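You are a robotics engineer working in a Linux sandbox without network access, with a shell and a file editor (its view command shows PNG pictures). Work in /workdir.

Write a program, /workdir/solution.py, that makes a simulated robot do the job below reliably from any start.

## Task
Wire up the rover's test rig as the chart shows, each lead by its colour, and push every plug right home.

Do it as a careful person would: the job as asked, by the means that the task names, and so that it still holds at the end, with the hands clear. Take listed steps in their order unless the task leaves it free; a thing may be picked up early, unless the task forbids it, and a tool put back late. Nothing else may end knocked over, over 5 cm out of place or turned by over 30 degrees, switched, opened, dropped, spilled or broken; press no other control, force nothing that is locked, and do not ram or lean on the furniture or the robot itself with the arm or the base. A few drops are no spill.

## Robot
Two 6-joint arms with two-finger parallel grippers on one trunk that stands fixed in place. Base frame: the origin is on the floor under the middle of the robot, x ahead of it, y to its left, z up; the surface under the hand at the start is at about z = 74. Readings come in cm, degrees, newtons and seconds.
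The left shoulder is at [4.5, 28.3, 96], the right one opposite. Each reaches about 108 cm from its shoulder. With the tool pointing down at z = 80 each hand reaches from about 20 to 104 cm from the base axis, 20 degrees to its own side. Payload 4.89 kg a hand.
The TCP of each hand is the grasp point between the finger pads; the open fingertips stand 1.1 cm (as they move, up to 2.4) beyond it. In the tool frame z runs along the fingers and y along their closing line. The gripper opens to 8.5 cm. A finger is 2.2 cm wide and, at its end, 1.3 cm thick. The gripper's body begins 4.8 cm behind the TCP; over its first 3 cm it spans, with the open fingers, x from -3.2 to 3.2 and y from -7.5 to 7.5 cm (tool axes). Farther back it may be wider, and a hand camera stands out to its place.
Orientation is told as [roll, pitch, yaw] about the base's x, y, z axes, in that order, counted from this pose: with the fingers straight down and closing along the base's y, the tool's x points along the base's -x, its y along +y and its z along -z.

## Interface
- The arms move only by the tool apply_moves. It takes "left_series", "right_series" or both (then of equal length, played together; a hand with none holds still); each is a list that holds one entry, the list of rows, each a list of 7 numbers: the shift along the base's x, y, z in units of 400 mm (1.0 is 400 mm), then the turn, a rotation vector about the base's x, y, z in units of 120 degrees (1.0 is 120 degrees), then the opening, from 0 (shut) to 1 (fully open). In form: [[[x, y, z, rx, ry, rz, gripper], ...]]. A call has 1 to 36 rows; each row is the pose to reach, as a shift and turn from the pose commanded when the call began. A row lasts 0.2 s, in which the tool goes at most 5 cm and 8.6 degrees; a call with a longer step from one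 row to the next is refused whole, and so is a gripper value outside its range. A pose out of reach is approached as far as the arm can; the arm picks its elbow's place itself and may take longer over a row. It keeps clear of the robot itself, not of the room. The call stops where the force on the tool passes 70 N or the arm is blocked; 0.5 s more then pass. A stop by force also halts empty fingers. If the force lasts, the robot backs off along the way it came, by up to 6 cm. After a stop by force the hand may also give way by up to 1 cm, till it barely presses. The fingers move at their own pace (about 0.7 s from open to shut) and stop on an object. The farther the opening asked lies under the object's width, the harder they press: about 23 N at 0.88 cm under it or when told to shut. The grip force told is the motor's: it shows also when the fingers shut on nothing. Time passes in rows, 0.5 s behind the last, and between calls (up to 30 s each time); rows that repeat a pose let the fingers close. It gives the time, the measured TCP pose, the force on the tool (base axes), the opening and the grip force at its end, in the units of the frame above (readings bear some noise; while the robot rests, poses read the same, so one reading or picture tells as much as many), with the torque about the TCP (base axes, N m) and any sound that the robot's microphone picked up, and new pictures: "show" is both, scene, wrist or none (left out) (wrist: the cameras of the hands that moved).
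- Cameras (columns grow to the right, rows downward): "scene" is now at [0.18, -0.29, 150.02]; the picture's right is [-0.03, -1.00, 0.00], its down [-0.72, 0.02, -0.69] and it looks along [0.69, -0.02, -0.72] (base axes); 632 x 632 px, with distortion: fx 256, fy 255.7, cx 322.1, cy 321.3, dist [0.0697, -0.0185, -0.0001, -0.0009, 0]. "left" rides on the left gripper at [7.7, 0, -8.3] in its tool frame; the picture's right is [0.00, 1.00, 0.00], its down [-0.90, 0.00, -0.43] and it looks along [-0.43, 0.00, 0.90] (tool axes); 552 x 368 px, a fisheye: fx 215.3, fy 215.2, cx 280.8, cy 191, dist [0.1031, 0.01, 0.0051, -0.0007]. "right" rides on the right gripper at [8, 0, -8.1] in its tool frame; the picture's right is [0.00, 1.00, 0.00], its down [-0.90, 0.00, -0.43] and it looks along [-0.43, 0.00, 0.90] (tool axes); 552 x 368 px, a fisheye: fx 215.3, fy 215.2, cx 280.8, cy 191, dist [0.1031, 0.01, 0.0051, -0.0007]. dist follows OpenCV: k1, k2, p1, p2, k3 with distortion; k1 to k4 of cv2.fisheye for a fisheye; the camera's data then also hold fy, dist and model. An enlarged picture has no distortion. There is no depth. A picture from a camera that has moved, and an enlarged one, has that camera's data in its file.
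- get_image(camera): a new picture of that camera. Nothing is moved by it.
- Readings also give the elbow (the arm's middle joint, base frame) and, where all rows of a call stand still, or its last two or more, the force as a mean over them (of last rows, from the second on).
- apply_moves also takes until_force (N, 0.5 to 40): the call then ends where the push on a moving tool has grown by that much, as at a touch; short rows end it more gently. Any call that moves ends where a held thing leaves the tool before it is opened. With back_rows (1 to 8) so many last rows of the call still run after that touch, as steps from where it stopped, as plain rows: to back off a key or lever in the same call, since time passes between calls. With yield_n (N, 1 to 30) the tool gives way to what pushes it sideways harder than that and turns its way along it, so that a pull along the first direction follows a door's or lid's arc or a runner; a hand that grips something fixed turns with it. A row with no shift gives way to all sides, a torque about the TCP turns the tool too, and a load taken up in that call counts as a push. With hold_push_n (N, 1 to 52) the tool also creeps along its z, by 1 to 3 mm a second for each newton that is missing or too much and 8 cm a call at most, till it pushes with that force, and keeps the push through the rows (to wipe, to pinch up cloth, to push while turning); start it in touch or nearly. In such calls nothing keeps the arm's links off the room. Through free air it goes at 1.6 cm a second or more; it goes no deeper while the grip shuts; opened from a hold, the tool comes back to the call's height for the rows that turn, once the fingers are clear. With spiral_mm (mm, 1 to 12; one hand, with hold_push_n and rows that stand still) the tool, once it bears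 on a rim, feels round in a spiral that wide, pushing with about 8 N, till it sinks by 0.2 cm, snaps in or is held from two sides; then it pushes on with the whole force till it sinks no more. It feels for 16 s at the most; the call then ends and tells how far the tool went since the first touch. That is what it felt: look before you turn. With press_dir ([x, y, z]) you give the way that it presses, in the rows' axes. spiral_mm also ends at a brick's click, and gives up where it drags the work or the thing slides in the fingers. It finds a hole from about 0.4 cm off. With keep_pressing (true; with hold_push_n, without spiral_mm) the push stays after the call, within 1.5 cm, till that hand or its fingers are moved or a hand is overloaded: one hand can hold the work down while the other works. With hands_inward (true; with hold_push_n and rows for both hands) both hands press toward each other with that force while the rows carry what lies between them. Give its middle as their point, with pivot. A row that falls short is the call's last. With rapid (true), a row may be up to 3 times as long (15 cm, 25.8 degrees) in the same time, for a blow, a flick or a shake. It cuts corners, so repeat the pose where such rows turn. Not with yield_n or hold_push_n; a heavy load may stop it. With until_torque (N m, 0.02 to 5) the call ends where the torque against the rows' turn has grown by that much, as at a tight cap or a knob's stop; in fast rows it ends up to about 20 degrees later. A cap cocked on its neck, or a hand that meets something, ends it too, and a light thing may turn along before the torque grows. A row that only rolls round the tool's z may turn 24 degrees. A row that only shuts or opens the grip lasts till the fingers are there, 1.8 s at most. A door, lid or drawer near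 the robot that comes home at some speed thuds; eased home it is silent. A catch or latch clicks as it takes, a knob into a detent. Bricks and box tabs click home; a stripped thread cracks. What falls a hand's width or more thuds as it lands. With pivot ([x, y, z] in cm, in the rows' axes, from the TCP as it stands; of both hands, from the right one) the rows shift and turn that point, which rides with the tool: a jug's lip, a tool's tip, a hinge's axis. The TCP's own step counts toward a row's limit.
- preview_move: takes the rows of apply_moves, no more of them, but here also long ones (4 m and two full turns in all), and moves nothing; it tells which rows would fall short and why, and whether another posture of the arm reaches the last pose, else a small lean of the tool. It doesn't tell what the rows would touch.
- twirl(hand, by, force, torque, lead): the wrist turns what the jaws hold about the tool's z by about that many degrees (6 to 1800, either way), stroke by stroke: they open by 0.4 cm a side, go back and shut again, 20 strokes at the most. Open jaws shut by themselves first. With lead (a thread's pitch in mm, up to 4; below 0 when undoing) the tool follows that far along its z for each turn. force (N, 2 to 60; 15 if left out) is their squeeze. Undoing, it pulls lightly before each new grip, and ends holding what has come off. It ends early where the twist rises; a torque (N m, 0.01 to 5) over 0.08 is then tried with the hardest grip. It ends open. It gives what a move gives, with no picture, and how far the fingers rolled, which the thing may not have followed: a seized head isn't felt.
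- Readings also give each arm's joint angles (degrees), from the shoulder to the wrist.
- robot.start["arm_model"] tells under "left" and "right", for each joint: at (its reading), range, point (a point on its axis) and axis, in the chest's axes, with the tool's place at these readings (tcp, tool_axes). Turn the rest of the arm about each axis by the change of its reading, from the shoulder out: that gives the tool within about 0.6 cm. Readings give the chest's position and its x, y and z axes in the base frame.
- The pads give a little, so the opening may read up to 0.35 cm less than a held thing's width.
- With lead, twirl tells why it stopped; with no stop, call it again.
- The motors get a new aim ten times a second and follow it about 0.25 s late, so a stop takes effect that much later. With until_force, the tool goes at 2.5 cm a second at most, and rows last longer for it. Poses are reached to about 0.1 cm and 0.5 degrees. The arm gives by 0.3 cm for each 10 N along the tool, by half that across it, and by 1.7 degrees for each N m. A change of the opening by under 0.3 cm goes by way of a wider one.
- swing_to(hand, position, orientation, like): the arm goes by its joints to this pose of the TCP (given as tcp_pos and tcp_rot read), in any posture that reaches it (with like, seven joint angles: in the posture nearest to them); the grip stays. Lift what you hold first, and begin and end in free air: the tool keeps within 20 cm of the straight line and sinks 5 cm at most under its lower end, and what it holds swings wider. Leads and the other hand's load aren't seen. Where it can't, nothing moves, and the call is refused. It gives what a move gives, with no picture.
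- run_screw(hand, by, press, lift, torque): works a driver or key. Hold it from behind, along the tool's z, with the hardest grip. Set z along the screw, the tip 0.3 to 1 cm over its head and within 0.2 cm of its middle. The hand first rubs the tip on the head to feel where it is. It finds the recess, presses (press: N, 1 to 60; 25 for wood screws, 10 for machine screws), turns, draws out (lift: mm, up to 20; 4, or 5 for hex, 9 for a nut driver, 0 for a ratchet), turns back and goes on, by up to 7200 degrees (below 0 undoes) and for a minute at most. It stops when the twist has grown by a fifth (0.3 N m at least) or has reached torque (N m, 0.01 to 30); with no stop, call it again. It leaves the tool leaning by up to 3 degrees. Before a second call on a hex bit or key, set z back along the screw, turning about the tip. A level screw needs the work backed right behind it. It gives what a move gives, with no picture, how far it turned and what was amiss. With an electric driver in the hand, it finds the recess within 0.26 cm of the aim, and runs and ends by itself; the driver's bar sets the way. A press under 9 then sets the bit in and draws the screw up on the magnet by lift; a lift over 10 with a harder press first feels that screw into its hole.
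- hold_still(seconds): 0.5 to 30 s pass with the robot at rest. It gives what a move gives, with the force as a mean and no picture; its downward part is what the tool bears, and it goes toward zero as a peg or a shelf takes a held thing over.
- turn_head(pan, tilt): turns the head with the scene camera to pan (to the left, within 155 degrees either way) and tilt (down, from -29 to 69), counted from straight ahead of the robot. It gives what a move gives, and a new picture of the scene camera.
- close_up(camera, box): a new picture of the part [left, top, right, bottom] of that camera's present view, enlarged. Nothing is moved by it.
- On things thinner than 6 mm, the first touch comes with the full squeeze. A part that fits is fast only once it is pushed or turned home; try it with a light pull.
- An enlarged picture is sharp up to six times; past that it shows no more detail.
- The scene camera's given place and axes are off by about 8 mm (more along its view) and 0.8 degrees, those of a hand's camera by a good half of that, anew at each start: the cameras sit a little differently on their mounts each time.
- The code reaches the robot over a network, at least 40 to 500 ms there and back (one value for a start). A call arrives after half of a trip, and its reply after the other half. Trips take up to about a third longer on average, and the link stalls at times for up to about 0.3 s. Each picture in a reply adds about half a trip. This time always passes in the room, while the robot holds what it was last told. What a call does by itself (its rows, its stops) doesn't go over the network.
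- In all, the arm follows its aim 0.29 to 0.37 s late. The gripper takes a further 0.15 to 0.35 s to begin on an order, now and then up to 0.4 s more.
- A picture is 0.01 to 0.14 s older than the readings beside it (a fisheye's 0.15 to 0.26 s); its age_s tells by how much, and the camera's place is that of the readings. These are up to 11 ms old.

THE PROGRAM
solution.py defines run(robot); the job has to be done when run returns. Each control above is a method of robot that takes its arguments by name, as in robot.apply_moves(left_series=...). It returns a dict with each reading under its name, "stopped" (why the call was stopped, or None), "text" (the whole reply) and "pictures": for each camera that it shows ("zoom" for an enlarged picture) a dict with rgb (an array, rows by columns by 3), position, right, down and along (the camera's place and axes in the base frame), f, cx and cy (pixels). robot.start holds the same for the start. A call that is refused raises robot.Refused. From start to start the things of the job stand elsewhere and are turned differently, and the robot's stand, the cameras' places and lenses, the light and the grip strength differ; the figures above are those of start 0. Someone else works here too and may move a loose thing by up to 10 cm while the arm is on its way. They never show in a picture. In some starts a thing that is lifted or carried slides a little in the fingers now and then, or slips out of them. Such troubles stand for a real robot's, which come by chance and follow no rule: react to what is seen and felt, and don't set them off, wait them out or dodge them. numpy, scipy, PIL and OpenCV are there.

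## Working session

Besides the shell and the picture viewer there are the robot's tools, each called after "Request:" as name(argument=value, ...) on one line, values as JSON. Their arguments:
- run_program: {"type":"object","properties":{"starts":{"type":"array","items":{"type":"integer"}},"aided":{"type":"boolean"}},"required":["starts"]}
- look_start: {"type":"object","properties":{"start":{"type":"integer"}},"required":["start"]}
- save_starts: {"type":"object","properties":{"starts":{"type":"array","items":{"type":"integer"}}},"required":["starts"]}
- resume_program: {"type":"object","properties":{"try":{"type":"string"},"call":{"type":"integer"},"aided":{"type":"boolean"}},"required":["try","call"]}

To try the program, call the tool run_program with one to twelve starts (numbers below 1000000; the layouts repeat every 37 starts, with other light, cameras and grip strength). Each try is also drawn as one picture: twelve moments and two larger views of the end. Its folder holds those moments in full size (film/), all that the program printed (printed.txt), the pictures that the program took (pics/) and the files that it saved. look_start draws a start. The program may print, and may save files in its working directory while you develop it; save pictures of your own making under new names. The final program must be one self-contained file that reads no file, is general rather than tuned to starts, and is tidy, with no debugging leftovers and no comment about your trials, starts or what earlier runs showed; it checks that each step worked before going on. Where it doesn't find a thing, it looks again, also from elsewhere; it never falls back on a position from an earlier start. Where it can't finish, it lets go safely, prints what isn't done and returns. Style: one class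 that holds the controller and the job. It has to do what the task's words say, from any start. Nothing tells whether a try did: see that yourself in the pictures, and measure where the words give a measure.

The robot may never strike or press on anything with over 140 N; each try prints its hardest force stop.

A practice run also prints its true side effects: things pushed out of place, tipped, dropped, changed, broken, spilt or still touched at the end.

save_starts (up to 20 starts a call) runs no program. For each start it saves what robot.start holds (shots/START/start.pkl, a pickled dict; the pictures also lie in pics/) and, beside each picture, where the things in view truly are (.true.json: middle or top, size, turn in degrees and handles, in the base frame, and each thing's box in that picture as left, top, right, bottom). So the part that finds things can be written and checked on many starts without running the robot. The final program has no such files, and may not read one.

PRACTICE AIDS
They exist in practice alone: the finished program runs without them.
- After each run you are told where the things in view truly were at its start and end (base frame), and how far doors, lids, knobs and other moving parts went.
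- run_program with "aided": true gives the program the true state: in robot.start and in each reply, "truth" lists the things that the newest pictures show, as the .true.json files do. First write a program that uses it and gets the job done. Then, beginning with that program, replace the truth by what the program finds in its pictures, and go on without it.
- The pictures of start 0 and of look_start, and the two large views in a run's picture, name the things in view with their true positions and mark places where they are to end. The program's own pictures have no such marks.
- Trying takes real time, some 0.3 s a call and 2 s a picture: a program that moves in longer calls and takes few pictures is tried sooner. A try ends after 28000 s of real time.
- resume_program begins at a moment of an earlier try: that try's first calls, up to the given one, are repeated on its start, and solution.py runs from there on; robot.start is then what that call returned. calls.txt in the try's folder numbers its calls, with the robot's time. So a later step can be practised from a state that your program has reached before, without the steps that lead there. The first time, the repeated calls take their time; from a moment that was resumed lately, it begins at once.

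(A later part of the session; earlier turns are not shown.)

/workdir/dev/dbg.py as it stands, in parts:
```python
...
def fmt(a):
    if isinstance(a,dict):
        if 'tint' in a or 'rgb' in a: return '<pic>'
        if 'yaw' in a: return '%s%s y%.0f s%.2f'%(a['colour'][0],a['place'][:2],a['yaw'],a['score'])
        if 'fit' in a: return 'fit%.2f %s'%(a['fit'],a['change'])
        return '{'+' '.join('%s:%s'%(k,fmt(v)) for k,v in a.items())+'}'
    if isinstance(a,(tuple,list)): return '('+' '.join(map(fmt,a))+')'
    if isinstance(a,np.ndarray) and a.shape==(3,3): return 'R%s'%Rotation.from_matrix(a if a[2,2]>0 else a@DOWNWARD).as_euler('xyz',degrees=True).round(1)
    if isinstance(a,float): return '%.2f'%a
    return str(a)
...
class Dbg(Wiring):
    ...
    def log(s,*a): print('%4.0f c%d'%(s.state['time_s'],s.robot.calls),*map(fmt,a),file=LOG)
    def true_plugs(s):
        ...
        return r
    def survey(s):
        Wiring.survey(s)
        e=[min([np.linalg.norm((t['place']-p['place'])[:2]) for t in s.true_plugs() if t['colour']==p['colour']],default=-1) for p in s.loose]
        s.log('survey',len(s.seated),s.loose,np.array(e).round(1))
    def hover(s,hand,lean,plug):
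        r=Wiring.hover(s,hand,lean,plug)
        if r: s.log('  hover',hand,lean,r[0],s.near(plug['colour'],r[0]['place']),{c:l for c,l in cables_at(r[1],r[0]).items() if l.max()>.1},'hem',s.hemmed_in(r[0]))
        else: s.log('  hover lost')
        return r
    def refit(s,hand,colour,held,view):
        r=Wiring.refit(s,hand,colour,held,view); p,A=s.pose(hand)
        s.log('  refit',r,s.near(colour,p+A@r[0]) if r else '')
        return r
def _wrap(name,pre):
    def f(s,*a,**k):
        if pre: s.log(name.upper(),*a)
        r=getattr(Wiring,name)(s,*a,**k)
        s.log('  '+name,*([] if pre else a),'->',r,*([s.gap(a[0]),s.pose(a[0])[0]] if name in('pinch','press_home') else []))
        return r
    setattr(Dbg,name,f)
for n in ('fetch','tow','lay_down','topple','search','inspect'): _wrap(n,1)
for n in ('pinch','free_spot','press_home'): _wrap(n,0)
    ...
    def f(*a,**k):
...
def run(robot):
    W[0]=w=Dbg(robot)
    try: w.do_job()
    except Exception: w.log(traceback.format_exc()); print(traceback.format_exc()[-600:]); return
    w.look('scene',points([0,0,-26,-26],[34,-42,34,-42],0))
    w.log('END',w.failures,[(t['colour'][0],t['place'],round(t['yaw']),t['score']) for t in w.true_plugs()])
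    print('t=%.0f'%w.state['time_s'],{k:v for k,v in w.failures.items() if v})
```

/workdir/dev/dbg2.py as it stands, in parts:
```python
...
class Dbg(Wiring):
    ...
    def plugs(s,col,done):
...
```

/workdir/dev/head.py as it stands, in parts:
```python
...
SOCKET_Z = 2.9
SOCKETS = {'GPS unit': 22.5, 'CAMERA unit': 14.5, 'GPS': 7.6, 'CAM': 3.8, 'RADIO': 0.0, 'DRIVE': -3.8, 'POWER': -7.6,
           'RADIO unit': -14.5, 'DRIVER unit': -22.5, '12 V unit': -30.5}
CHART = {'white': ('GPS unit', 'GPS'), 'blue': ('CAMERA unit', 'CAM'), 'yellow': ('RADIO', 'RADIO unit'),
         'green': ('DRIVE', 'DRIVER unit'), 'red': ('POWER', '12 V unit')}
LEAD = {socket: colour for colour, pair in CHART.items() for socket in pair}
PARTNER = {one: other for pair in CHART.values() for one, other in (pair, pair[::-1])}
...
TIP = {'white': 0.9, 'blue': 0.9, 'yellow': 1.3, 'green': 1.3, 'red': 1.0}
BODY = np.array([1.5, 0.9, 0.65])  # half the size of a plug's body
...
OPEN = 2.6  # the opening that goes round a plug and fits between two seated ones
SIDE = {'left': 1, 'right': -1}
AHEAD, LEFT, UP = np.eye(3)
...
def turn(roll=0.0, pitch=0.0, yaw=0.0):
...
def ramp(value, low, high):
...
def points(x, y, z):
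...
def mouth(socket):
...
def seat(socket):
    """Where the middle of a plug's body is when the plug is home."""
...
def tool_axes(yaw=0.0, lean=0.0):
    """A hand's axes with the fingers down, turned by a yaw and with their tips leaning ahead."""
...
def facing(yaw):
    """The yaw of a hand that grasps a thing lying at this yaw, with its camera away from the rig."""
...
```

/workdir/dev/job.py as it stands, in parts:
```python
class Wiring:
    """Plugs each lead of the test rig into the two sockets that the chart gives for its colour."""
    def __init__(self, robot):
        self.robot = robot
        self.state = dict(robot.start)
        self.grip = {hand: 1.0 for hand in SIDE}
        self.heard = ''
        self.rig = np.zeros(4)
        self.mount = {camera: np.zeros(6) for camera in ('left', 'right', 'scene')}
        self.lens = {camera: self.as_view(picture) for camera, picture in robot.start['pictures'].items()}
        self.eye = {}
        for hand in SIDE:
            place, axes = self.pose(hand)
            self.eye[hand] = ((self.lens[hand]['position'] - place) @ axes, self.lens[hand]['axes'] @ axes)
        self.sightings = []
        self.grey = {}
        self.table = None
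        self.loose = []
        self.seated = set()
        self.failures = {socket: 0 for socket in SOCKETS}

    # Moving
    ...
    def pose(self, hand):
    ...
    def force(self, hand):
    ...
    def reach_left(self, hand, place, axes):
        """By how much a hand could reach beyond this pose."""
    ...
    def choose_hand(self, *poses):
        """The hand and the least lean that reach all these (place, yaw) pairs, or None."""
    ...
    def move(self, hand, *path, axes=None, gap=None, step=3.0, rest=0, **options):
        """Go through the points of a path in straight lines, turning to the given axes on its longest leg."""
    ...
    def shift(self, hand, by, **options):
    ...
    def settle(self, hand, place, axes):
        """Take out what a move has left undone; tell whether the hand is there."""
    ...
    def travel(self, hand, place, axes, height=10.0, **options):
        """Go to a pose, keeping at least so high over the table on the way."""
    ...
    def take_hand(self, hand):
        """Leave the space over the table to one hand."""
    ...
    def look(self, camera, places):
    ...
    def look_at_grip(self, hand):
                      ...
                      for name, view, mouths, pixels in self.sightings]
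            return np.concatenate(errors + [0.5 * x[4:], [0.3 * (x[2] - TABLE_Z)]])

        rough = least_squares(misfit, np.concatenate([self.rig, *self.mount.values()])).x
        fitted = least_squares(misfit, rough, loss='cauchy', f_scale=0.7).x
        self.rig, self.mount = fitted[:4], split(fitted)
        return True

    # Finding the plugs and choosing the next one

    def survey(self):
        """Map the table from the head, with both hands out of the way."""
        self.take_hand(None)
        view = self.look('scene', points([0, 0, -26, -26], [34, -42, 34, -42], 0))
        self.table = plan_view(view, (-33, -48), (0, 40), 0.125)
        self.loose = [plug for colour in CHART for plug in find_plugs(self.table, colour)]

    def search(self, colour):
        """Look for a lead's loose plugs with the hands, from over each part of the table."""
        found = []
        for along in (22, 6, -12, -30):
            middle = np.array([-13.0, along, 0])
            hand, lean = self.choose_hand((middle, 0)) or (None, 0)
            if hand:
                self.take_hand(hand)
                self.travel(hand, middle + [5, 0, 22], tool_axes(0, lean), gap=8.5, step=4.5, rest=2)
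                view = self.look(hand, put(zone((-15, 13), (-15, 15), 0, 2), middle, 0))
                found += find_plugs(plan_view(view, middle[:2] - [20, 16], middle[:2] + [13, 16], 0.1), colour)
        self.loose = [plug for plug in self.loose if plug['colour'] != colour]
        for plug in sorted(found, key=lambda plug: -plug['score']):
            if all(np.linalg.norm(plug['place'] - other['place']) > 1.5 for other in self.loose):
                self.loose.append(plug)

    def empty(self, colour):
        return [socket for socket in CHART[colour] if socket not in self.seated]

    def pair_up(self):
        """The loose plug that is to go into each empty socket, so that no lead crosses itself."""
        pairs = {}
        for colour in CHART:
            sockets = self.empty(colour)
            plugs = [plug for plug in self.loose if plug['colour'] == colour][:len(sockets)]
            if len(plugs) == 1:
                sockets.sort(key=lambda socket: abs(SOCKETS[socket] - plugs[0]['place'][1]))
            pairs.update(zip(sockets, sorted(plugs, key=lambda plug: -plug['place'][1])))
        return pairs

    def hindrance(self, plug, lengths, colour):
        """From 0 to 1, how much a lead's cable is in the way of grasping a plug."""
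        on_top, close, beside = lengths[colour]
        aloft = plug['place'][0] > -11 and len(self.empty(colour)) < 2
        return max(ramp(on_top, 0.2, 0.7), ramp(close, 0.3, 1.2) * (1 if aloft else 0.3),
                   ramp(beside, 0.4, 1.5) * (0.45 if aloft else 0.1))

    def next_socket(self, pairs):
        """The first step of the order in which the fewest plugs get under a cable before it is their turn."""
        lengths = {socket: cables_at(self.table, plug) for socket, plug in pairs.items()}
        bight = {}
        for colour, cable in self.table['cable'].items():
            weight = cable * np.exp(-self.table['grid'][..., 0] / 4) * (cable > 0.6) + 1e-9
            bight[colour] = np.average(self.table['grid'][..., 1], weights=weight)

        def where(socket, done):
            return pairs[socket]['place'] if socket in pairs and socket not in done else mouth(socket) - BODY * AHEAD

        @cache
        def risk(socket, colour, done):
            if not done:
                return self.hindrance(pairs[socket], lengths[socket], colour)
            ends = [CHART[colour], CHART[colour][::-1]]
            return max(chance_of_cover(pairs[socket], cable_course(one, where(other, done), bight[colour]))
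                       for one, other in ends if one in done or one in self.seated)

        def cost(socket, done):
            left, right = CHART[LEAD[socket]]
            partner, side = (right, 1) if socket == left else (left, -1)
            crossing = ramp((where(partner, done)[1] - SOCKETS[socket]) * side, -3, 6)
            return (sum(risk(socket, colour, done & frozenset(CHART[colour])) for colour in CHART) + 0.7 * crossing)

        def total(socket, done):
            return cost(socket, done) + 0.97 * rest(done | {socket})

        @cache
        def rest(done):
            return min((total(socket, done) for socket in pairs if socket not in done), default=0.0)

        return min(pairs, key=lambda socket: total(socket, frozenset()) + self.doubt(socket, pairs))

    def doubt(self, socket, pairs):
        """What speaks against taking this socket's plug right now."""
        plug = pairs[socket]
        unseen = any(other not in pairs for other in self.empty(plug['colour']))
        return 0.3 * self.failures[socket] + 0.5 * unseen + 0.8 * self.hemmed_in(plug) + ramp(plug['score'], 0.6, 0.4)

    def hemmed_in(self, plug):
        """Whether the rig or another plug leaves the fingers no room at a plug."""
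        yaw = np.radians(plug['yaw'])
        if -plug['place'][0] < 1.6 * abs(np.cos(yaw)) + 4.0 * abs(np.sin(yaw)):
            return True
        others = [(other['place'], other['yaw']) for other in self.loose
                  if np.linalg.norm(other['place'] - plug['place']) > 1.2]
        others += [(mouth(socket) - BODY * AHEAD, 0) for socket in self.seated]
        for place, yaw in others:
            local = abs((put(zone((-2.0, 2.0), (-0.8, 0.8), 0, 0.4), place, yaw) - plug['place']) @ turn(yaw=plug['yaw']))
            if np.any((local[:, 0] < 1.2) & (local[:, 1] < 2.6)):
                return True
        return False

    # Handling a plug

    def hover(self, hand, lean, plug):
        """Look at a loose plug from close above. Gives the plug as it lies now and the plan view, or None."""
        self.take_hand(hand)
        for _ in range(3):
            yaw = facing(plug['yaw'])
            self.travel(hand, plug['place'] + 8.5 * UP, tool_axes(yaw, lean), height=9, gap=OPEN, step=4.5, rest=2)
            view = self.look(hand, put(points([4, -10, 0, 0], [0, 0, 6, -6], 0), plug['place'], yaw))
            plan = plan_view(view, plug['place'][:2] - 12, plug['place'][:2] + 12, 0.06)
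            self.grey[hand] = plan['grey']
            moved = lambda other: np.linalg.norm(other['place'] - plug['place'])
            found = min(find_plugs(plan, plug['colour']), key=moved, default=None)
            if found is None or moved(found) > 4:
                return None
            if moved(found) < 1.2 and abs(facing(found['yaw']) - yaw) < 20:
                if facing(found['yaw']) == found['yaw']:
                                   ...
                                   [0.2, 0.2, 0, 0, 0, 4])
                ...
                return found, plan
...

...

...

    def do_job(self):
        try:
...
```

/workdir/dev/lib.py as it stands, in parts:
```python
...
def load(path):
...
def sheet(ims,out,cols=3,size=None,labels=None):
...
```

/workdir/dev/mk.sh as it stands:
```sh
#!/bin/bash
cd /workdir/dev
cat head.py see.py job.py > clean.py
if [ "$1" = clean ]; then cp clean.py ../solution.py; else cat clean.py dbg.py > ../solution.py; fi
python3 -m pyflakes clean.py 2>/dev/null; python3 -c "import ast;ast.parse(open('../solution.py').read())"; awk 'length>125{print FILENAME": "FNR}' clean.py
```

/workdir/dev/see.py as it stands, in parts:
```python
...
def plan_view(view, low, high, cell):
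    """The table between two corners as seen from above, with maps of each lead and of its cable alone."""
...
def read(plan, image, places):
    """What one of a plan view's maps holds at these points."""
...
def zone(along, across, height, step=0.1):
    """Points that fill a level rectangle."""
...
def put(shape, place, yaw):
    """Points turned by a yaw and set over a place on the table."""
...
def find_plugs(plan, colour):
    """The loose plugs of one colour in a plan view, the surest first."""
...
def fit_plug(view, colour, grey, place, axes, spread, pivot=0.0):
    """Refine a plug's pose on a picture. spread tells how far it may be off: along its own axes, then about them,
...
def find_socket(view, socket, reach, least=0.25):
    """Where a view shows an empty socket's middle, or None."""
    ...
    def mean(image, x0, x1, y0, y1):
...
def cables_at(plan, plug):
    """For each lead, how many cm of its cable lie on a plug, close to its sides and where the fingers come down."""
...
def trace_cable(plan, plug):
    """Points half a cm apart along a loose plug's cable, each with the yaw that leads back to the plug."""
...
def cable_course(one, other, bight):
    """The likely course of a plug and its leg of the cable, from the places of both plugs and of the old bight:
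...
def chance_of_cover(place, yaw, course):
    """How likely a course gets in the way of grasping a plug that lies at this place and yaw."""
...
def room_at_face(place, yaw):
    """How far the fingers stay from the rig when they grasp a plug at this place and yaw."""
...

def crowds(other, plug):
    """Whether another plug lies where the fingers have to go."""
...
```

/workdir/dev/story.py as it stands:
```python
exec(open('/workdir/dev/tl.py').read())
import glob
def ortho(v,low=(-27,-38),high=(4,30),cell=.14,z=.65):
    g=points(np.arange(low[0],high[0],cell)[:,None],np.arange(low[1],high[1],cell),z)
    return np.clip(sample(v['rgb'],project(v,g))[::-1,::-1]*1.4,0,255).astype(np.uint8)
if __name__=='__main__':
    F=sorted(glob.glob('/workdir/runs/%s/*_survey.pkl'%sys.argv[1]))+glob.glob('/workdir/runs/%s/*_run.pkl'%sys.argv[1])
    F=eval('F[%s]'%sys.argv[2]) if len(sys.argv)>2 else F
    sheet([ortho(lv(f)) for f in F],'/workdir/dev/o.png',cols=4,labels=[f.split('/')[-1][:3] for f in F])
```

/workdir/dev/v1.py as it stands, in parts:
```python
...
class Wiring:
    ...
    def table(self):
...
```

```bash
cd /workdir/dev; python3 - <<'E'
s=open('job.py').read()
a=s.index("    # Finding the plugs and choosing the next one"); b=s.index("    def do_job")
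new='''    # Finding the plugs

    def survey(self):
        """Map the table from the head, with both hands out of the way, and tell each empty socket its plug."""
        self.take_hand(None)
        view = self.look('scene', points([0, 0, -26, -26], [34, -42, 34, -42], 0))
        self.table = plan_view(view, (-33, -48), (0, 40), 0.125)
        self.plugs = {}
        for colour, cable in self.table['cable'].items():
            weight = cable * np.exp(-self.table['grid'][..., 0] / 4) * (cable > 0.6) + 1e-9
            self.bight[colour] = np.average(self.table['grid'][..., 1], weights=weight)
            found = find_plugs(self.table, colour)
            if sum(plug['score'] > 0.6 for plug in found) > len(self.empty(colour)):
                for socket in self.seated.intersection(CHART[colour]):
                    self.inspect(socket)
            self.pair_up(colour, found)

    def search(self, colour):
        """Look for a lead's loose plugs with the hands, from over each part of the table."""
        found = []
        for along in (22, 6, -12, -30):
            middle = np.array([-13.0, along, 0])
            hand, lean = self.choose_hand((middle, 0)) or (None, 0)
            if hand:
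                self.take_hand(hand)
                self.travel(hand, middle + [5, 0, 22], tool_axes(0, lean), gap=8.5, step=4.5, rest=2)
                view = self.look(hand, put(zone((-15, 13), (-15, 15), 0, 2), middle, 0))
                found += find_plugs(plan_view(view, middle[:2] - [20, 16], middle[:2] + [13, 16], 0.1), colour)
        found.sort(key=lambda plug: -plug['score'])
        self.pair_up(colour, found[:1] + [plug for plug in found if distance(plug, found[0]) > 1.5])

    def empty(self, colour):
        return [socket for socket in CHART[colour] if socket not in self.seated]

    def loose(self):
        return [socket for socket in self.plugs if socket not in self.seated]

    def pair_up(self, colour, found):
        """Share a lead's loose plugs out among its empty sockets, so that it doesn't cross itself."""
        self.plugs.update({socket: dict(colour=colour, place=seat(socket), yaw=0.0)
                           for socket in CHART[colour] if socket in self.seated})
        sockets = self.empty(colour)
        found = sorted(found[:len(sockets)], key=lambda plug: -plug['place'][1])
        if len(found) == 1:
            sockets.sort(key=lambda socket: abs(SOCKETS[socket] - found[0]['place'][1]))
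        self.plugs.update(zip(sockets, found))

    # Planning. A cable that is laid over a loose plug, or a plug close beside it, keeps the fingers from it.

    def obstacles(self, socket, plan):
        """From 0 to 1, how much the rig and each other plug with its cable are in the way of a loose plug."""
        plug = self.plugs[socket]
        others = {name: other for name, other in self.plugs.items() if name != socket}
        found = {name: float(crowds(other, plug)) for name, other in others.items()}
        found['rig'] = float(room_at_face(plug['place'], plug['yaw']) < 0)
        for colour, (on_top, close, beside) in cables_at(plan, plug).items():
            name = min((name for name in CHART[colour] if name in others), default='unseen',
                       key=lambda name: abs(others[name]['place'][1] - plug['place'][1]))
            aloft = name in self.seated and plug['place'][0] > -11
            found[name] = max(found.get(name, 0), ramp(on_top, 0.2, 0.7), ramp(close, 0.3, 1.2) * (1 if aloft else 0.3),
                              ramp(beside, 0.4, 1.5) * (0.45 if aloft else 0.1))
        return found

    def legs(self, socket, place):
        """The likely courses of a lead's two legs once this socket's plug has gone to a place."""
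        other = self.plugs.get(PARTNER[socket], self.plugs[socket])['place']
        return cable_course(place, other, self.bight[LEAD[socket]]), cable_course(other, place, self.bight[LEAD[socket]])

    def harm(self, socket, place):
        """For each other loose plug, the chance that it can't be grasped once this socket's plug has gone to a place."""
        near, far = self.legs(socket, place)
        chances = {}
        for name in self.loose():
            where, yaw = self.plugs[name]['place'], self.plugs[name]['yaw']
            if name == PARTNER[socket]:
                swing = -2.2 * (place - self.plugs[socket]['place'])[..., 1]
                chances[name] = np.maximum(chance_of_cover(where, yaw, near), ramp(room_at_face(where, yaw + swing), 3, 0))
            elif name != socket:
                chances[name] = np.maximum(chance_of_cover(where, yaw, near), 0.6 * chance_of_cover(where, yaw, far))
        return chances

    def next_step(self):
        """The socket whose plug is to be taken next, and the socket that it has to make way for, if any."""
        sockets = [socket for socket in self.loose() if self.failures[socket] < 10]
        harm = {socket: self.harm(socket, seat(socket)) for socket in sockets}

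        def cost(socket):
            obstacles = self.obstacles(socket, self.table)
            worst = max(obstacles, key=obstacles.get)
            stuck = obstacles[worst] > 0.6 and (worst == 'rig' or worst in self.seated)
            return (sum(harm[socket].values()) + (-0.5 if stuck else obstacles[worst]) + 0.3 * self.failures[socket]
                    + 0.5 * (PARTNER[socket] not in self.plugs) + ramp(self.plugs[socket]['score'], 0.6, 0.4))

        socket = min(sockets, key=cost, default=None)
        for victim in sorted(harm.get(socket, ()), key=lambda name: -harm[socket][name]):
            if harm[socket][victim] > 0.45 + 0.2 * self.moves[victim] and victim in sockets:
                return victim, socket
        return socket, None

    def free_spot(self, socket, yaw, hand, lean, way_for=None, spots=None):
        """The place on the table where this socket's plug is least in the way and stays easiest to grasp."""
        plug = self.plugs[socket]
        spots = zone((-20, -7), (-40, 32), BODY[2], 0.5) if spots is None else spots
        clutter = np.max([tint * (0.3 if colour == plug['colour'] else 1) for colour, tint in self.table['tint'].items()], 0)
        room = zone((-3.5, 2.5), (-3.0, 3.0), 0.4, 0.25) @ turn(yaw=yaw).T
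        cost = 10 * read(self.table, clutter, spots[:, None] * [1, 1, 0] + room).mean(1)
        cost += 0.03 * np.linalg.norm(spots - plug['place'], axis=1) + 0.01 * abs(spots[:, 1] - SOCKETS[socket])
        cost += 10 * (self.reach_left(hand, spots, tool_axes(yaw, lean)) < 0)
        cost += sum(chance * (2 if name == way_for else 1) for name, chance in self.harm(socket, spots).items())
        for name in set(self.plugs) - {socket}:
            weight = 2 if name == way_for else 1 if name in self.seated else 0.5
            cost += weight * chance_of_cover(spots, yaw, self.legs(name, seat(name))[0])
        if PARTNER[socket] in self.plugs:
            apart = spots - self.plugs[PARTNER[socket]]['place']
            cost += 0.5 * np.maximum(np.linalg.norm(apart, axis=1) - 26, 0)
            cost += 0.5 * (apart[:, 1] * (SOCKETS[socket] - SOCKETS[PARTNER[socket]]) < 0)
        best = np.argsort(cost)[:600]
        relay = [self.choose_hand((spots[k], yaw), (seat(socket), 0)) is None for k in best]
        return spots[best[np.argmin(cost[best] + 1.5 * np.array(relay))]]

    # Handling a plug

    def hover(self, hand, lean, socket):
        """Look at a loose plug from close above and note how it lies now. Gives the plan view, or None."""
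        self.take_hand(hand)
        for _ in range(3):
            plug = self.plugs[socket]
            yaw = facing(plug['yaw'])
            self.travel(hand, plug['place'] + 8.5 * UP, tool_axes(yaw, lean), height=9, gap=OPEN, step=4.5, rest=2)
            view = self.look(hand, put(points([4, -10, 0, 0], [0, 0, 6, -6], 0), plug['place'], yaw))
            plan = plan_view(view, plug['place'][:2] - 12, plug['place'][:2] + 12, 0.06)
            self.grey[hand] = plan['grey']
            found = min(find_plugs(plan, plug['colour']), key=lambda other: distance(other, plug), default=None)
            if found is None or distance(found, plug) > 4:
                return None
            self.plugs[socket] = found
            if distance(found, plug) < 1.2 and abs(facing(found['yaw']) - yaw) < 20:
                if facing(found['yaw']) == found['yaw']:
                    fit = fit_plug(view, plug['colour'], plan['grey'], found['place'], turn(yaw=found['yaw']),
                                   [0.2, 0.2, 0, 0, 0, 4])
                    if fit['fit'] > 0.45:
                        found.update(place=fit['place'], yaw=found['yaw'] + fit['change'][5])
                return plan
        return None

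    def pinch(self, hand, place, yaw, lean, clearance, gap=OPEN):
        """Bring the fingers down round a point till their tips are so high over the table, and shut them."""
        axes = tool_axes(yaw, lean)
        height = clearance + 2.38 * np.cos(np.radians(lean)) + 1.1 * np.sin(np.radians(lean))
        goal = place + axes[:, 2] * (height - place[2]) / axes[2, 2]
        self.travel(hand, goal + 2.4 * UP, axes, height=min(self.pose(hand)[0][2], 9), gap=gap, step=2)
        if self.settle(hand, goal + 2.4 * UP, axes):
            self.move(hand, goal, axes=axes, step=0.4, until_force=4)
        if np.linalg.norm(self.pose(hand)[0] - goal) > 0.45:
            self.let_go(hand, gap)
            return False
        self.move(hand, gap=0)
        return True

    def holds(self, hand):
        return 1.55 < self.gap(hand) < 2.05

    def let_go(self, hand, gap=OPEN):
        """Open the fingers and lift them; over the plugs they open wider, so that no cable stays between them."""
        self.move(hand, gap=gap)
        self.shift(hand, max(7 - self.pose(hand)[0][2], 1) * UP, step=0.5, until_force=4)
        self.shift(hand, 4 * UP, gap=5, step=0.5, until_force=4)

    def lay_down(self, hand, place, axes, floor):
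        """Carry the held plug over a place, lower it till it touches the table and let go."""
        self.travel(hand, place * [1, 1, 0] + 6.5 * UP, axes, height=6.5, step=0.5, until_force=6)
        self.shift(hand, (floor - self.pose(hand)[0][2]) * UP, step=0.4, until_force=3)
        self.let_go(hand)

    def topple(self, hand, lean, socket):
        """Lay a plug that was grasped on its edge down flat."""
        spot = self.free_spot(socket, 0, hand, lean)
        self.travel(hand, spot + 6 * UP, tool_axes(0, lean), height=6.5, step=0.5, until_force=6)
        self.move(hand, axes=turn(roll=-46 * SIDE[hand]) @ tool_axes(0, lean))
        self.shift(hand, -6 * UP, step=0.4, until_force=3)
        self.shift(hand, 0.5 * UP)
        self.move(hand, gap=2.4)
        self.shift(hand, 4 * UP - 5 * self.pose(hand)[1][:, 2])

    def tow(self, hand, lean, socket, plan, risk):
        """Draw a plug back by its own cable, if that can be pinched at no more than this risk. Tell whether it was."""
        plug = self.plugs[socket]
        own = plan['tint'][plug['colour']]
        others = np.max([tint for colour, tint in plan['tint'].items() if colour != plug['colour']], 0)
        fingers = zone((-1.2, 1.2), (-1.9, 1.9), 0)
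        flanks, between = fingers[abs(fingers[:, 1]) > 0.6], fingers[abs(fingers[:, 1]) < 0.8]
        choices = []
        for k, (place, yaw) in list(enumerate(trace_cable(plan, plug)))[3:]:
            on = lambda image, shape: read(plan, image, put(shape + place[2] * UP, place, yaw)).mean()
            cost = (10 * on(others, between) + 5 * on(others, fingers) + 5 * on(own, flanks) + ramp(place[0], -6, -4)
                    + 2 * (1 - on(own, zone((-1, 1), (0, 0), 0))) + 0.04 * k)
            choices.append((cost + 0.1 * self.failures[socket] * self.random.random(), k, place, yaw))
        cost, k, place, yaw = min(choices)
        if cost > risk or not self.pinch(hand, place, facing(yaw), lean, 0.06, gap=1.1):
            return False
        caught = 0.1 < self.gap(hand) < 0.6
        if caught:
            swing = np.clip(facing(yaw) - np.clip(plug['yaw'], -40, 40) * (k < 8), -100, 100) - facing(yaw)
            behind = put(zone((-8, -3), (-5, 5), BODY[2], 0.5), plug['place'], plug['yaw'] / 2)
            spot = self.free_spot(socket, plug['yaw'] + swing, hand, lean, spots=behind)
            here, axes = self.pose(hand)
            goal = spot + turn(yaw=swing) @ (here - plug['place'])
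            self.move(hand, here + 0.4 * UP, goal + 0.4 * UP, axes=turn(yaw=swing) @ axes, step=0.5, until_force=4)
            self.shift(hand, -0.3 * UP, step=0.3, until_force=3)
        self.let_go(hand, gap=1.4)
        return caught

    def unplug(self, socket, way_for):
        """Pull a plug out again and lay it aside, to free a loose one that it keeps the fingers from."""
        hand, lean = self.choose_hand((seat(socket), 0))
        self.take_hand(hand)
        self.travel(hand, seat(socket) + 7 * UP, tool_axes(0, lean), gap=OPEN, step=4.5)
        if self.pinch(hand, seat(socket) - 0.2 * AHEAD, 0, lean, SOCKET_Z - 0.5):
            floor = self.pose(hand)[0][2] - SOCKET_Z + BODY[2]
            if self.holds(hand) and self.shift(hand, -3 * AHEAD, step=0.2, until_force=30) and self.holds(hand):
                self.seated.discard(socket)
                self.lay_down(hand, self.free_spot(socket, 0, hand, lean, way_for), tool_axes(0, lean), floor)
            else:
                self.let_go(hand)

    def grasp(self, hand, lean, socket, may_clear):
        """Take a loose plug by its body and tell if that worked. A plug that is hemmed in is freed for later."""
        plan = self.hover(hand, lean, socket)
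        if plan is None:
            return False
        plug, obstacles = self.plugs[socket], self.obstacles(socket, plan)
        worst = max(obstacles, key=obstacles.get)
        lengths = np.max(list(cables_at(plan, plug).values()), axis=0)
        middle = plug['place'] - 0.12 * turn(yaw=plug['yaw'])[:, 0]
        if obstacles[worst] <= 0.5 or self.failures[socket] in (5, 8):
            if self.pinch(hand, middle, facing(plug['yaw']), lean, 0.48 if lengths[2] > 0.3 else 0.14):
                if 1.05 < self.gap(hand) <= 1.55:
                    self.topple(hand, lean, socket)
                elif not self.holds(hand):
                    self.let_go(hand)
                return self.holds(hand)
            if not self.failures[socket]:
                return False
        movable = may_clear and worst in self.plugs and obstacles[worst] > 0.2
        risk = np.inf if not movable else 0.8 if lengths[0] < 0.3 and self.failures[socket] % 2 == 0 else 0
        if not self.tow(hand, lean, socket, plan, risk) and movable:
            self.moves[worst] += 1
            if worst in self.seated:
                self.unplug(worst, socket)
            else:
                self.fetch(worst, way_for=socket, may_clear=False)
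        return False

    def fetch(self, socket, way_for=None, may_clear=True):
        """Take a loose plug to its socket, or else to a better place on the table. Tell whether that went as meant."""
        lying = (self.plugs[socket]['place'], facing(self.plugs[socket]['yaw']))
        direct = self.choose_hand(lying, (seat(socket), 0))
        hand, lean = direct or self.choose_hand(lying) or (None, 0)
        if hand is None or not self.grasp(hand, lean, socket, may_clear):
            return False
        plug, (place, axes) = self.plugs[socket], self.pose(hand)
        yaw = 0 if facing(plug['yaw']) == plug['yaw'] else np.copysign(80, plug['yaw'])
        meant = way_for is not None
        if direct and not yaw and not meant:
            held = ((plug['place'] - place) @ axes * [1, 0, 1], tool_axes(0, lean).T)
            held = self.refit(hand, plug['colour'], held, self.look_at_grip(hand))
            if held and self.insert(hand, socket, held):
                self.seated.add(socket)
                return True
        if not self.holds(hand):
            self.let_go(hand)
            return False
        self.moves[socket] += 1
        spot = self.free_spot(socket, yaw, hand, lean, way_for)
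        self.lay_down(hand, spot, turn(yaw=yaw - plug['yaw']) @ axes, place[2])
        return meant

    # Plugging in

    def refit(self, hand, colour, held, view):
        """How the plug sits in the fingers now, given how it sat before: its place and axes in the tool's frame."""
        place, axes = self.pose(hand)
        expected = (place + axes @ held[0], axes @ held[1])
        fit = fit_plug(view, colour, self.grey[hand], *expected, [0.2, 0.15, 0, 0, 0, 0])
        slid = fit_plug(view, colour, self.grey[hand], *expected, [0.5, 0.12, 0.6, 0, 22, 0])
        if slid['fit'] > fit['fit'] + 0.08 or abs(fit['change'][0]) > 0.3:
            fit = slid
        return ((fit['place'] - place) @ axes, axes.T @ fit['axes']) if fit['fit'] > 0.45 else None

    def insert(self, hand, socket, held):
        """Carry the held plug to its socket and push it home. If that fails, the plug stays clear of the socket."""
        colour, target = LEAD[socket], mouth(socket)
        before = lambda gap: target - (BODY[0] + TIP[colour] + gap) * AHEAD - held[1].T @ held[0]
        if not self.travel(hand, before(1.6), held[1].T, height=6.7, step=0.5, until_force=6):
            return False
        for attempt in range(4):
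            self.settle(hand, before(1.6), held[1].T)
            view = self.look_at_grip(hand)
            held = self.holds(hand) and self.refit(hand, colour, held, view)
            if not held or not -0.15 < held[1][0, 2] < 0.4:
                return False
            seen = find_socket(view, socket, 0.45)
            if seen is not None:
                target = mouth(socket) + (seen - mouth(socket)) * [0, 1, 0.5]
            gap = 0.4 if attempt else 0.3
            self.move(hand, before(gap), axes=held[1].T, step=0.5, until_force=8)
            if not self.settle(hand, before(gap), held[1].T):
                return False
            self.heard = ''
            if attempt:
                ahead = turn(yaw=self.rig[3]) @ AHEAD
                self.move(hand, rest=2, hold_push_n=17, spiral_mm=5, press_dir=ahead.tolist())
            else:
                self.move(hand, before(-TIP[colour] - 0.5), step=0.15, until_force=16)
            place, axes = self.pose(hand)
            depth = (place + axes @ (held[0] + held[1][:, 0] * (BODY[0] + TIP[colour])))[0]
            if 'snap' in self.heard or depth > 0.55:
                self.press_home(hand)
                return True
            self.shift(hand, -AHEAD, step=0.3)
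            self.move(hand, before(1.6), axes=held[1].T, step=0.5)
        return False

    def press_home(self, hand):
        """Push the held plug against its stop, take the load off it and let go."""
        self.shift(hand, 1.2 * AHEAD, step=0.1, until_force=max(4, 20 + min(self.force(hand)[0], 0)))
        for _ in range(2):
            if np.linalg.norm(self.force(hand)) > 3:
                self.shift(hand, self.force(hand) * [0.015, 0.015, 0.025], rest=1)
        self.let_go(hand)

    def inspect(self, socket):
        """Look at a plug in its socket; unless it is plainly home, straighten it and push it again. Tell if it is in."""
        hand, lean = self.choose_hand((seat(socket), 0))
        self.take_hand(hand)
        for attempt in range(3):
            self.travel(hand, seat(socket) + [-2.5, 0, 6.5], tool_axes(0, 28), height=11, gap=OPEN, step=4.5, rest=2)
            view = self.look(hand, seat(socket) + points([2.5, -6, 0, 0], [0, 0, 3.5, -3.5], 0))
            fit = fit_plug(view, LEAD[socket], self.grey.get(hand, self.table['grey']), seat(socket), np.eye(3),
                           [0.4, 0.12, 0.05, 0, 6, 5], pivot=BODY[0])
            depth, pitch, yaw = fit['change'][[0, 4, 5]]
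            if fit['fit'] < 0.4:
                break
            if depth > -0.15 - 0.05 * attempt and max(abs(pitch), abs(yaw)) < 3.5 + 2 * attempt:
                return True
            if self.pinch(hand, fit['place'] - 0.2 * AHEAD, 0, lean, fit['place'][2] - 0.5):
                nose, (place, axes) = mouth(socket) + depth * AHEAD, self.pose(hand)
                self.move(hand, nose + turn(pitch=-pitch) @ (place - nose), axes=turn(pitch=-pitch) @ axes, step=0.1)
                self.press_home(hand)
        self.seated.discard(socket)
        return False

    # The job

    def wire(self):
        for _ in range(60):
            self.survey()
            if not self.loose():
                for colour in filter(self.empty, CHART):
                    self.search(colour)
            socket, way_for = self.next_step()
            if socket is None:
                if all([self.inspect(socket) for socket in SOCKETS if socket in self.seated]):
                    return
            elif not self.fetch(socket, way_for):
                self.failures[socket] += 1

'''
s=s[:a]+new+s[b:]
s=s.replace('''        self.loose = []
''','''        self.bight = {}
        self.plugs = {}
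''')
s=s.replace('''        self.failures = {socket: 0 for socket in SOCKETS}
''','''        self.failures = dict.fromkeys(SOCKETS, 0)
        self.moves = dict.fromkeys(SOCKETS, 0)
        self.random = np.random.default_rng(0)
''')
open('job.py','w').write(s)
s=open('see.py').read()
s=s.replace('''def crowds(''','''def distance(plug, other):
    return np.linalg.norm(plug['place'] - other['place'])


def crowds(''')
open('see.py','w').write(s)
E
grep -n "distance" job.py | head
```

```text
162:        for along, roll, pitch, yaw, distance in ((2, 0, -30, 0, 22), (2, 0, -20, -30, 19), (2, 22, -15, 0, 19),
167:            self.travel(hand, target - distance * ahead - axes @ offset, axes, height=8, rest=2)
168:            seen += self.sight(hand, target + 0.55 * distance * np.array([right, -right, down, -down]),
221:        self.pair_up(colour, found[:1] + [plug for plug in found if distance(plug, found[0]) > 1.5])
324:            found = min(find_plugs(plan, plug['colour']), key=lambda other: distance(other, plug), default=None)
325:            if found is None or distance(found, plug) > 4:
328:            if distance(found, plug) < 1.2 and abs(facing(found['yaw']) - yaw) < 20:
```

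```bash
cd /workdir/dev; python3 - <<'E'
s=open('job.py').read()
s=s.replace("for along, roll, pitch, yaw, distance in ((2, 0, -30, 0, 22), (2, 0, -20, -30, 19), (2, 22, -15, 0, 19),\n                                                  (8,","for along, roll, pitch, yaw, away in ((2, 0, -30, 0, 22), (2, 0, -20, -30, 19), (2, 22, -15, 0, 19),\n                                              (8,")
s=s.replace("target - distance * ahead","target - away * ahead")
s=s.replace("""target + 0.55 * distance * np.array([right, -right, down, -down]),
                               1.2 if seen else 3.2)""","""target + 0.55 * away * np.array([right, -right, down, -down]), 1.2 if seen else 3.2)""")
open('job.py','w').write(s)
s=open('dbg.py').read()
a=s.index("    def survey(s):"); b=s.index("    def refit")
s=s[:a]+'''    def survey(s):
        Wiring.survey(s); L=[s.plugs[k] for k in s.loose()]
        e=[min([np.linalg.norm((t['place']-p['place'])[:2]) for t in s.true_plugs() if t['colour']==p['colour']],default=-1) for p in L]
        s.log('survey',len(s.seated),L,np.array(e).round(1))
    def next_step(s):
        r=Wiring.next_step(s)
        if r[0]: k=r[1] or r[0]; s.log('PLAN',r,s.plugs[r[0]],{a:float(b) for a,b in s.harm(k,seat(k)).items() if b>.15})
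        return r
    def hover(s,hand,lean,socket):
        r=Wiring.hover(s,hand,lean,socket); p=s.plugs[socket]
        if r: s.log('  hover',hand,lean,p,s.near(p['colour'],p['place']),{c:l for c,l in cables_at(r,p).items() if l.max()>.1},{a:float(b) for a,b in s.obstacles(socket,r).items() if b>.1})
        else: s.log('  hover lost')
        return r
'''+s[b:]
s=s.replace("('fetch','tow','lay_down','topple','search','inspect')","('fetch','tow','unplug','lay_down','topple','search','inspect')")
s=s.replace("        if pre: s.log(name.upper(),*a)","        if pre: s.log(name.upper(),*a,*k.values())")
s=s.replace("print('t=%.0f'%w.state['time_s'],{k:v for k,v in w.failures.items() if v})","print('t=%.0f'%w.state['time_s'],{k:v for k,v in w.failures.items() if v},'moves',{k:v for k,v in w.moves.items() if v})")
s=s.replace("    if isinstance(a,np.ndarray) and a.shape==(3,3)","    if isinstance(a,np.ndarray) and a.size>12: return '<arr>'\n    if isinstance(a,np.ndarray) and a.shape==(3,3)")
s=s.replace("if 'yaw' in a: return '%s%s y%.0f s%.2f'%(a['colour'][0],a['place'][:2],a['yaw'],a['score'])","if 'yaw' in a: return '%s%s y%.0f s%.2f'%(a['colour'][0],a['place'][:2],a['yaw'],a.get('score',9))")
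open('dbg.py','w').write(s)
E
./mk.sh; cat > dry.py <<'E'
exec(open('/workdir/dev/story.py').read().split("if __name__")[0])
exec(open('/workdir/dev/job.py').read())
import pickle,time
def dry(f):
    v=lv(f); n=int(f.split('start')[1].split('/')[0])%37
    class R: start=pickle.load(open(f'/workdir/shots/{n}/start.pkl','rb'))
    w=Wiring(R()); w.rig=v['rig']; w.seated=set(v['seated']); w.take_hand=lambda h:None; w.look=lambda *a:v; w.inspect=lambda s:None
    t=time.time(); w.survey(); t1=time.time(); s,k=w.next_step(); t2=time.time()
    im=ortho(v); px=lambda p:(int((30-p[1])/.14),int((4-p[0])/.14))
    if s is None: return im
    p=w.plugs[s]; goal=seat(s); ob=w.obstacles(s,w.table); worst=max(ob,key=ob.get)
    if ob[worst]>.5:
        cv2.circle(im,px(p['place']),18,(255,0,0),2)
        if worst in w.plugs: s,k=worst,s; p=w.plugs[s]
    if k:
        h,l=w.choose_hand((p['place'],0)); goal=w.free_spot(s,0,h,l,k)
        for q in w.legs(k,seat(k))[0][0]: cv2.circle(im,px(q),1,(0,255,255),-1)
    for leg in w.legs(s,goal):
        for q in leg[0]: cv2.circle(im,px(q),1,(255,0,255),-1)
    cv2.arrowedLine(im,px(p['place']),px(goal),(0,0,0),2)
    print(f[-27:],s,'|',k,'%.1f %.1f %.1f'%(t1-t,t2-t1,time.time()-t2))
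    return im
if __name__=='__main__':
    F=['/workdir/runs/011_start%s_survey.pkl'%a for a in sys.argv[1:]]
    sheet([dry(f) for f in F],'o.png',cols=4,labels=sys.argv[1:])
E
python3 dry.py 13/001 13/005 13/009 13/021 13/025 13/029 3/001 3/009 3/013 3/021 3/036 3/044 15/001 15/005 10/021 7/022
```

```text
/011_start13/001_survey.pkl 12 V unit | None 1.0 0.1 0.0
/011_start13/005_survey.pkl RADIO unit | None 0.9 0.1 0.0
/011_start13/009_survey.pkl RADIO unit | None 0.9 0.1 0.0
/011_start13/021_survey.pkl DRIVER unit | POWER 0.9 0.0 0.9
/011_start13/025_survey.pkl GPS | CAM 0.8 0.0 0.7
/011_start13/029_survey.pkl GPS | CAM 1.0 0.0 1.0
s/011_start3/001_survey.pkl RADIO unit | None 1.2 0.1 0.0
s/011_start3/009_survey.pkl CAM | None 0.9 0.1 0.0
s/011_start3/013_survey.pkl CAMERA unit | None 0.9 0.1 0.0
s/011_start3/021_survey.pkl CAMERA unit | GPS unit 1.1 0.1 1.0
s/011_start3/036_survey.pkl DRIVER unit | RADIO 1.0 0.0 0.8
s/011_start3/044_survey.pkl POWER | DRIVER unit 1.1 0.0 0.6
/011_start15/001_survey.pkl DRIVE | None 1.2 0.1 0.0
/011_start15/005_survey.pkl DRIVE | None 1.1 0.1 0.0
/011_start10/021_survey.pkl CAM | None 0.9 0.1 0.0
s/011_start7/022_survey.pkl RADIO unit | RADIO 0.8 0.0 1.2
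```

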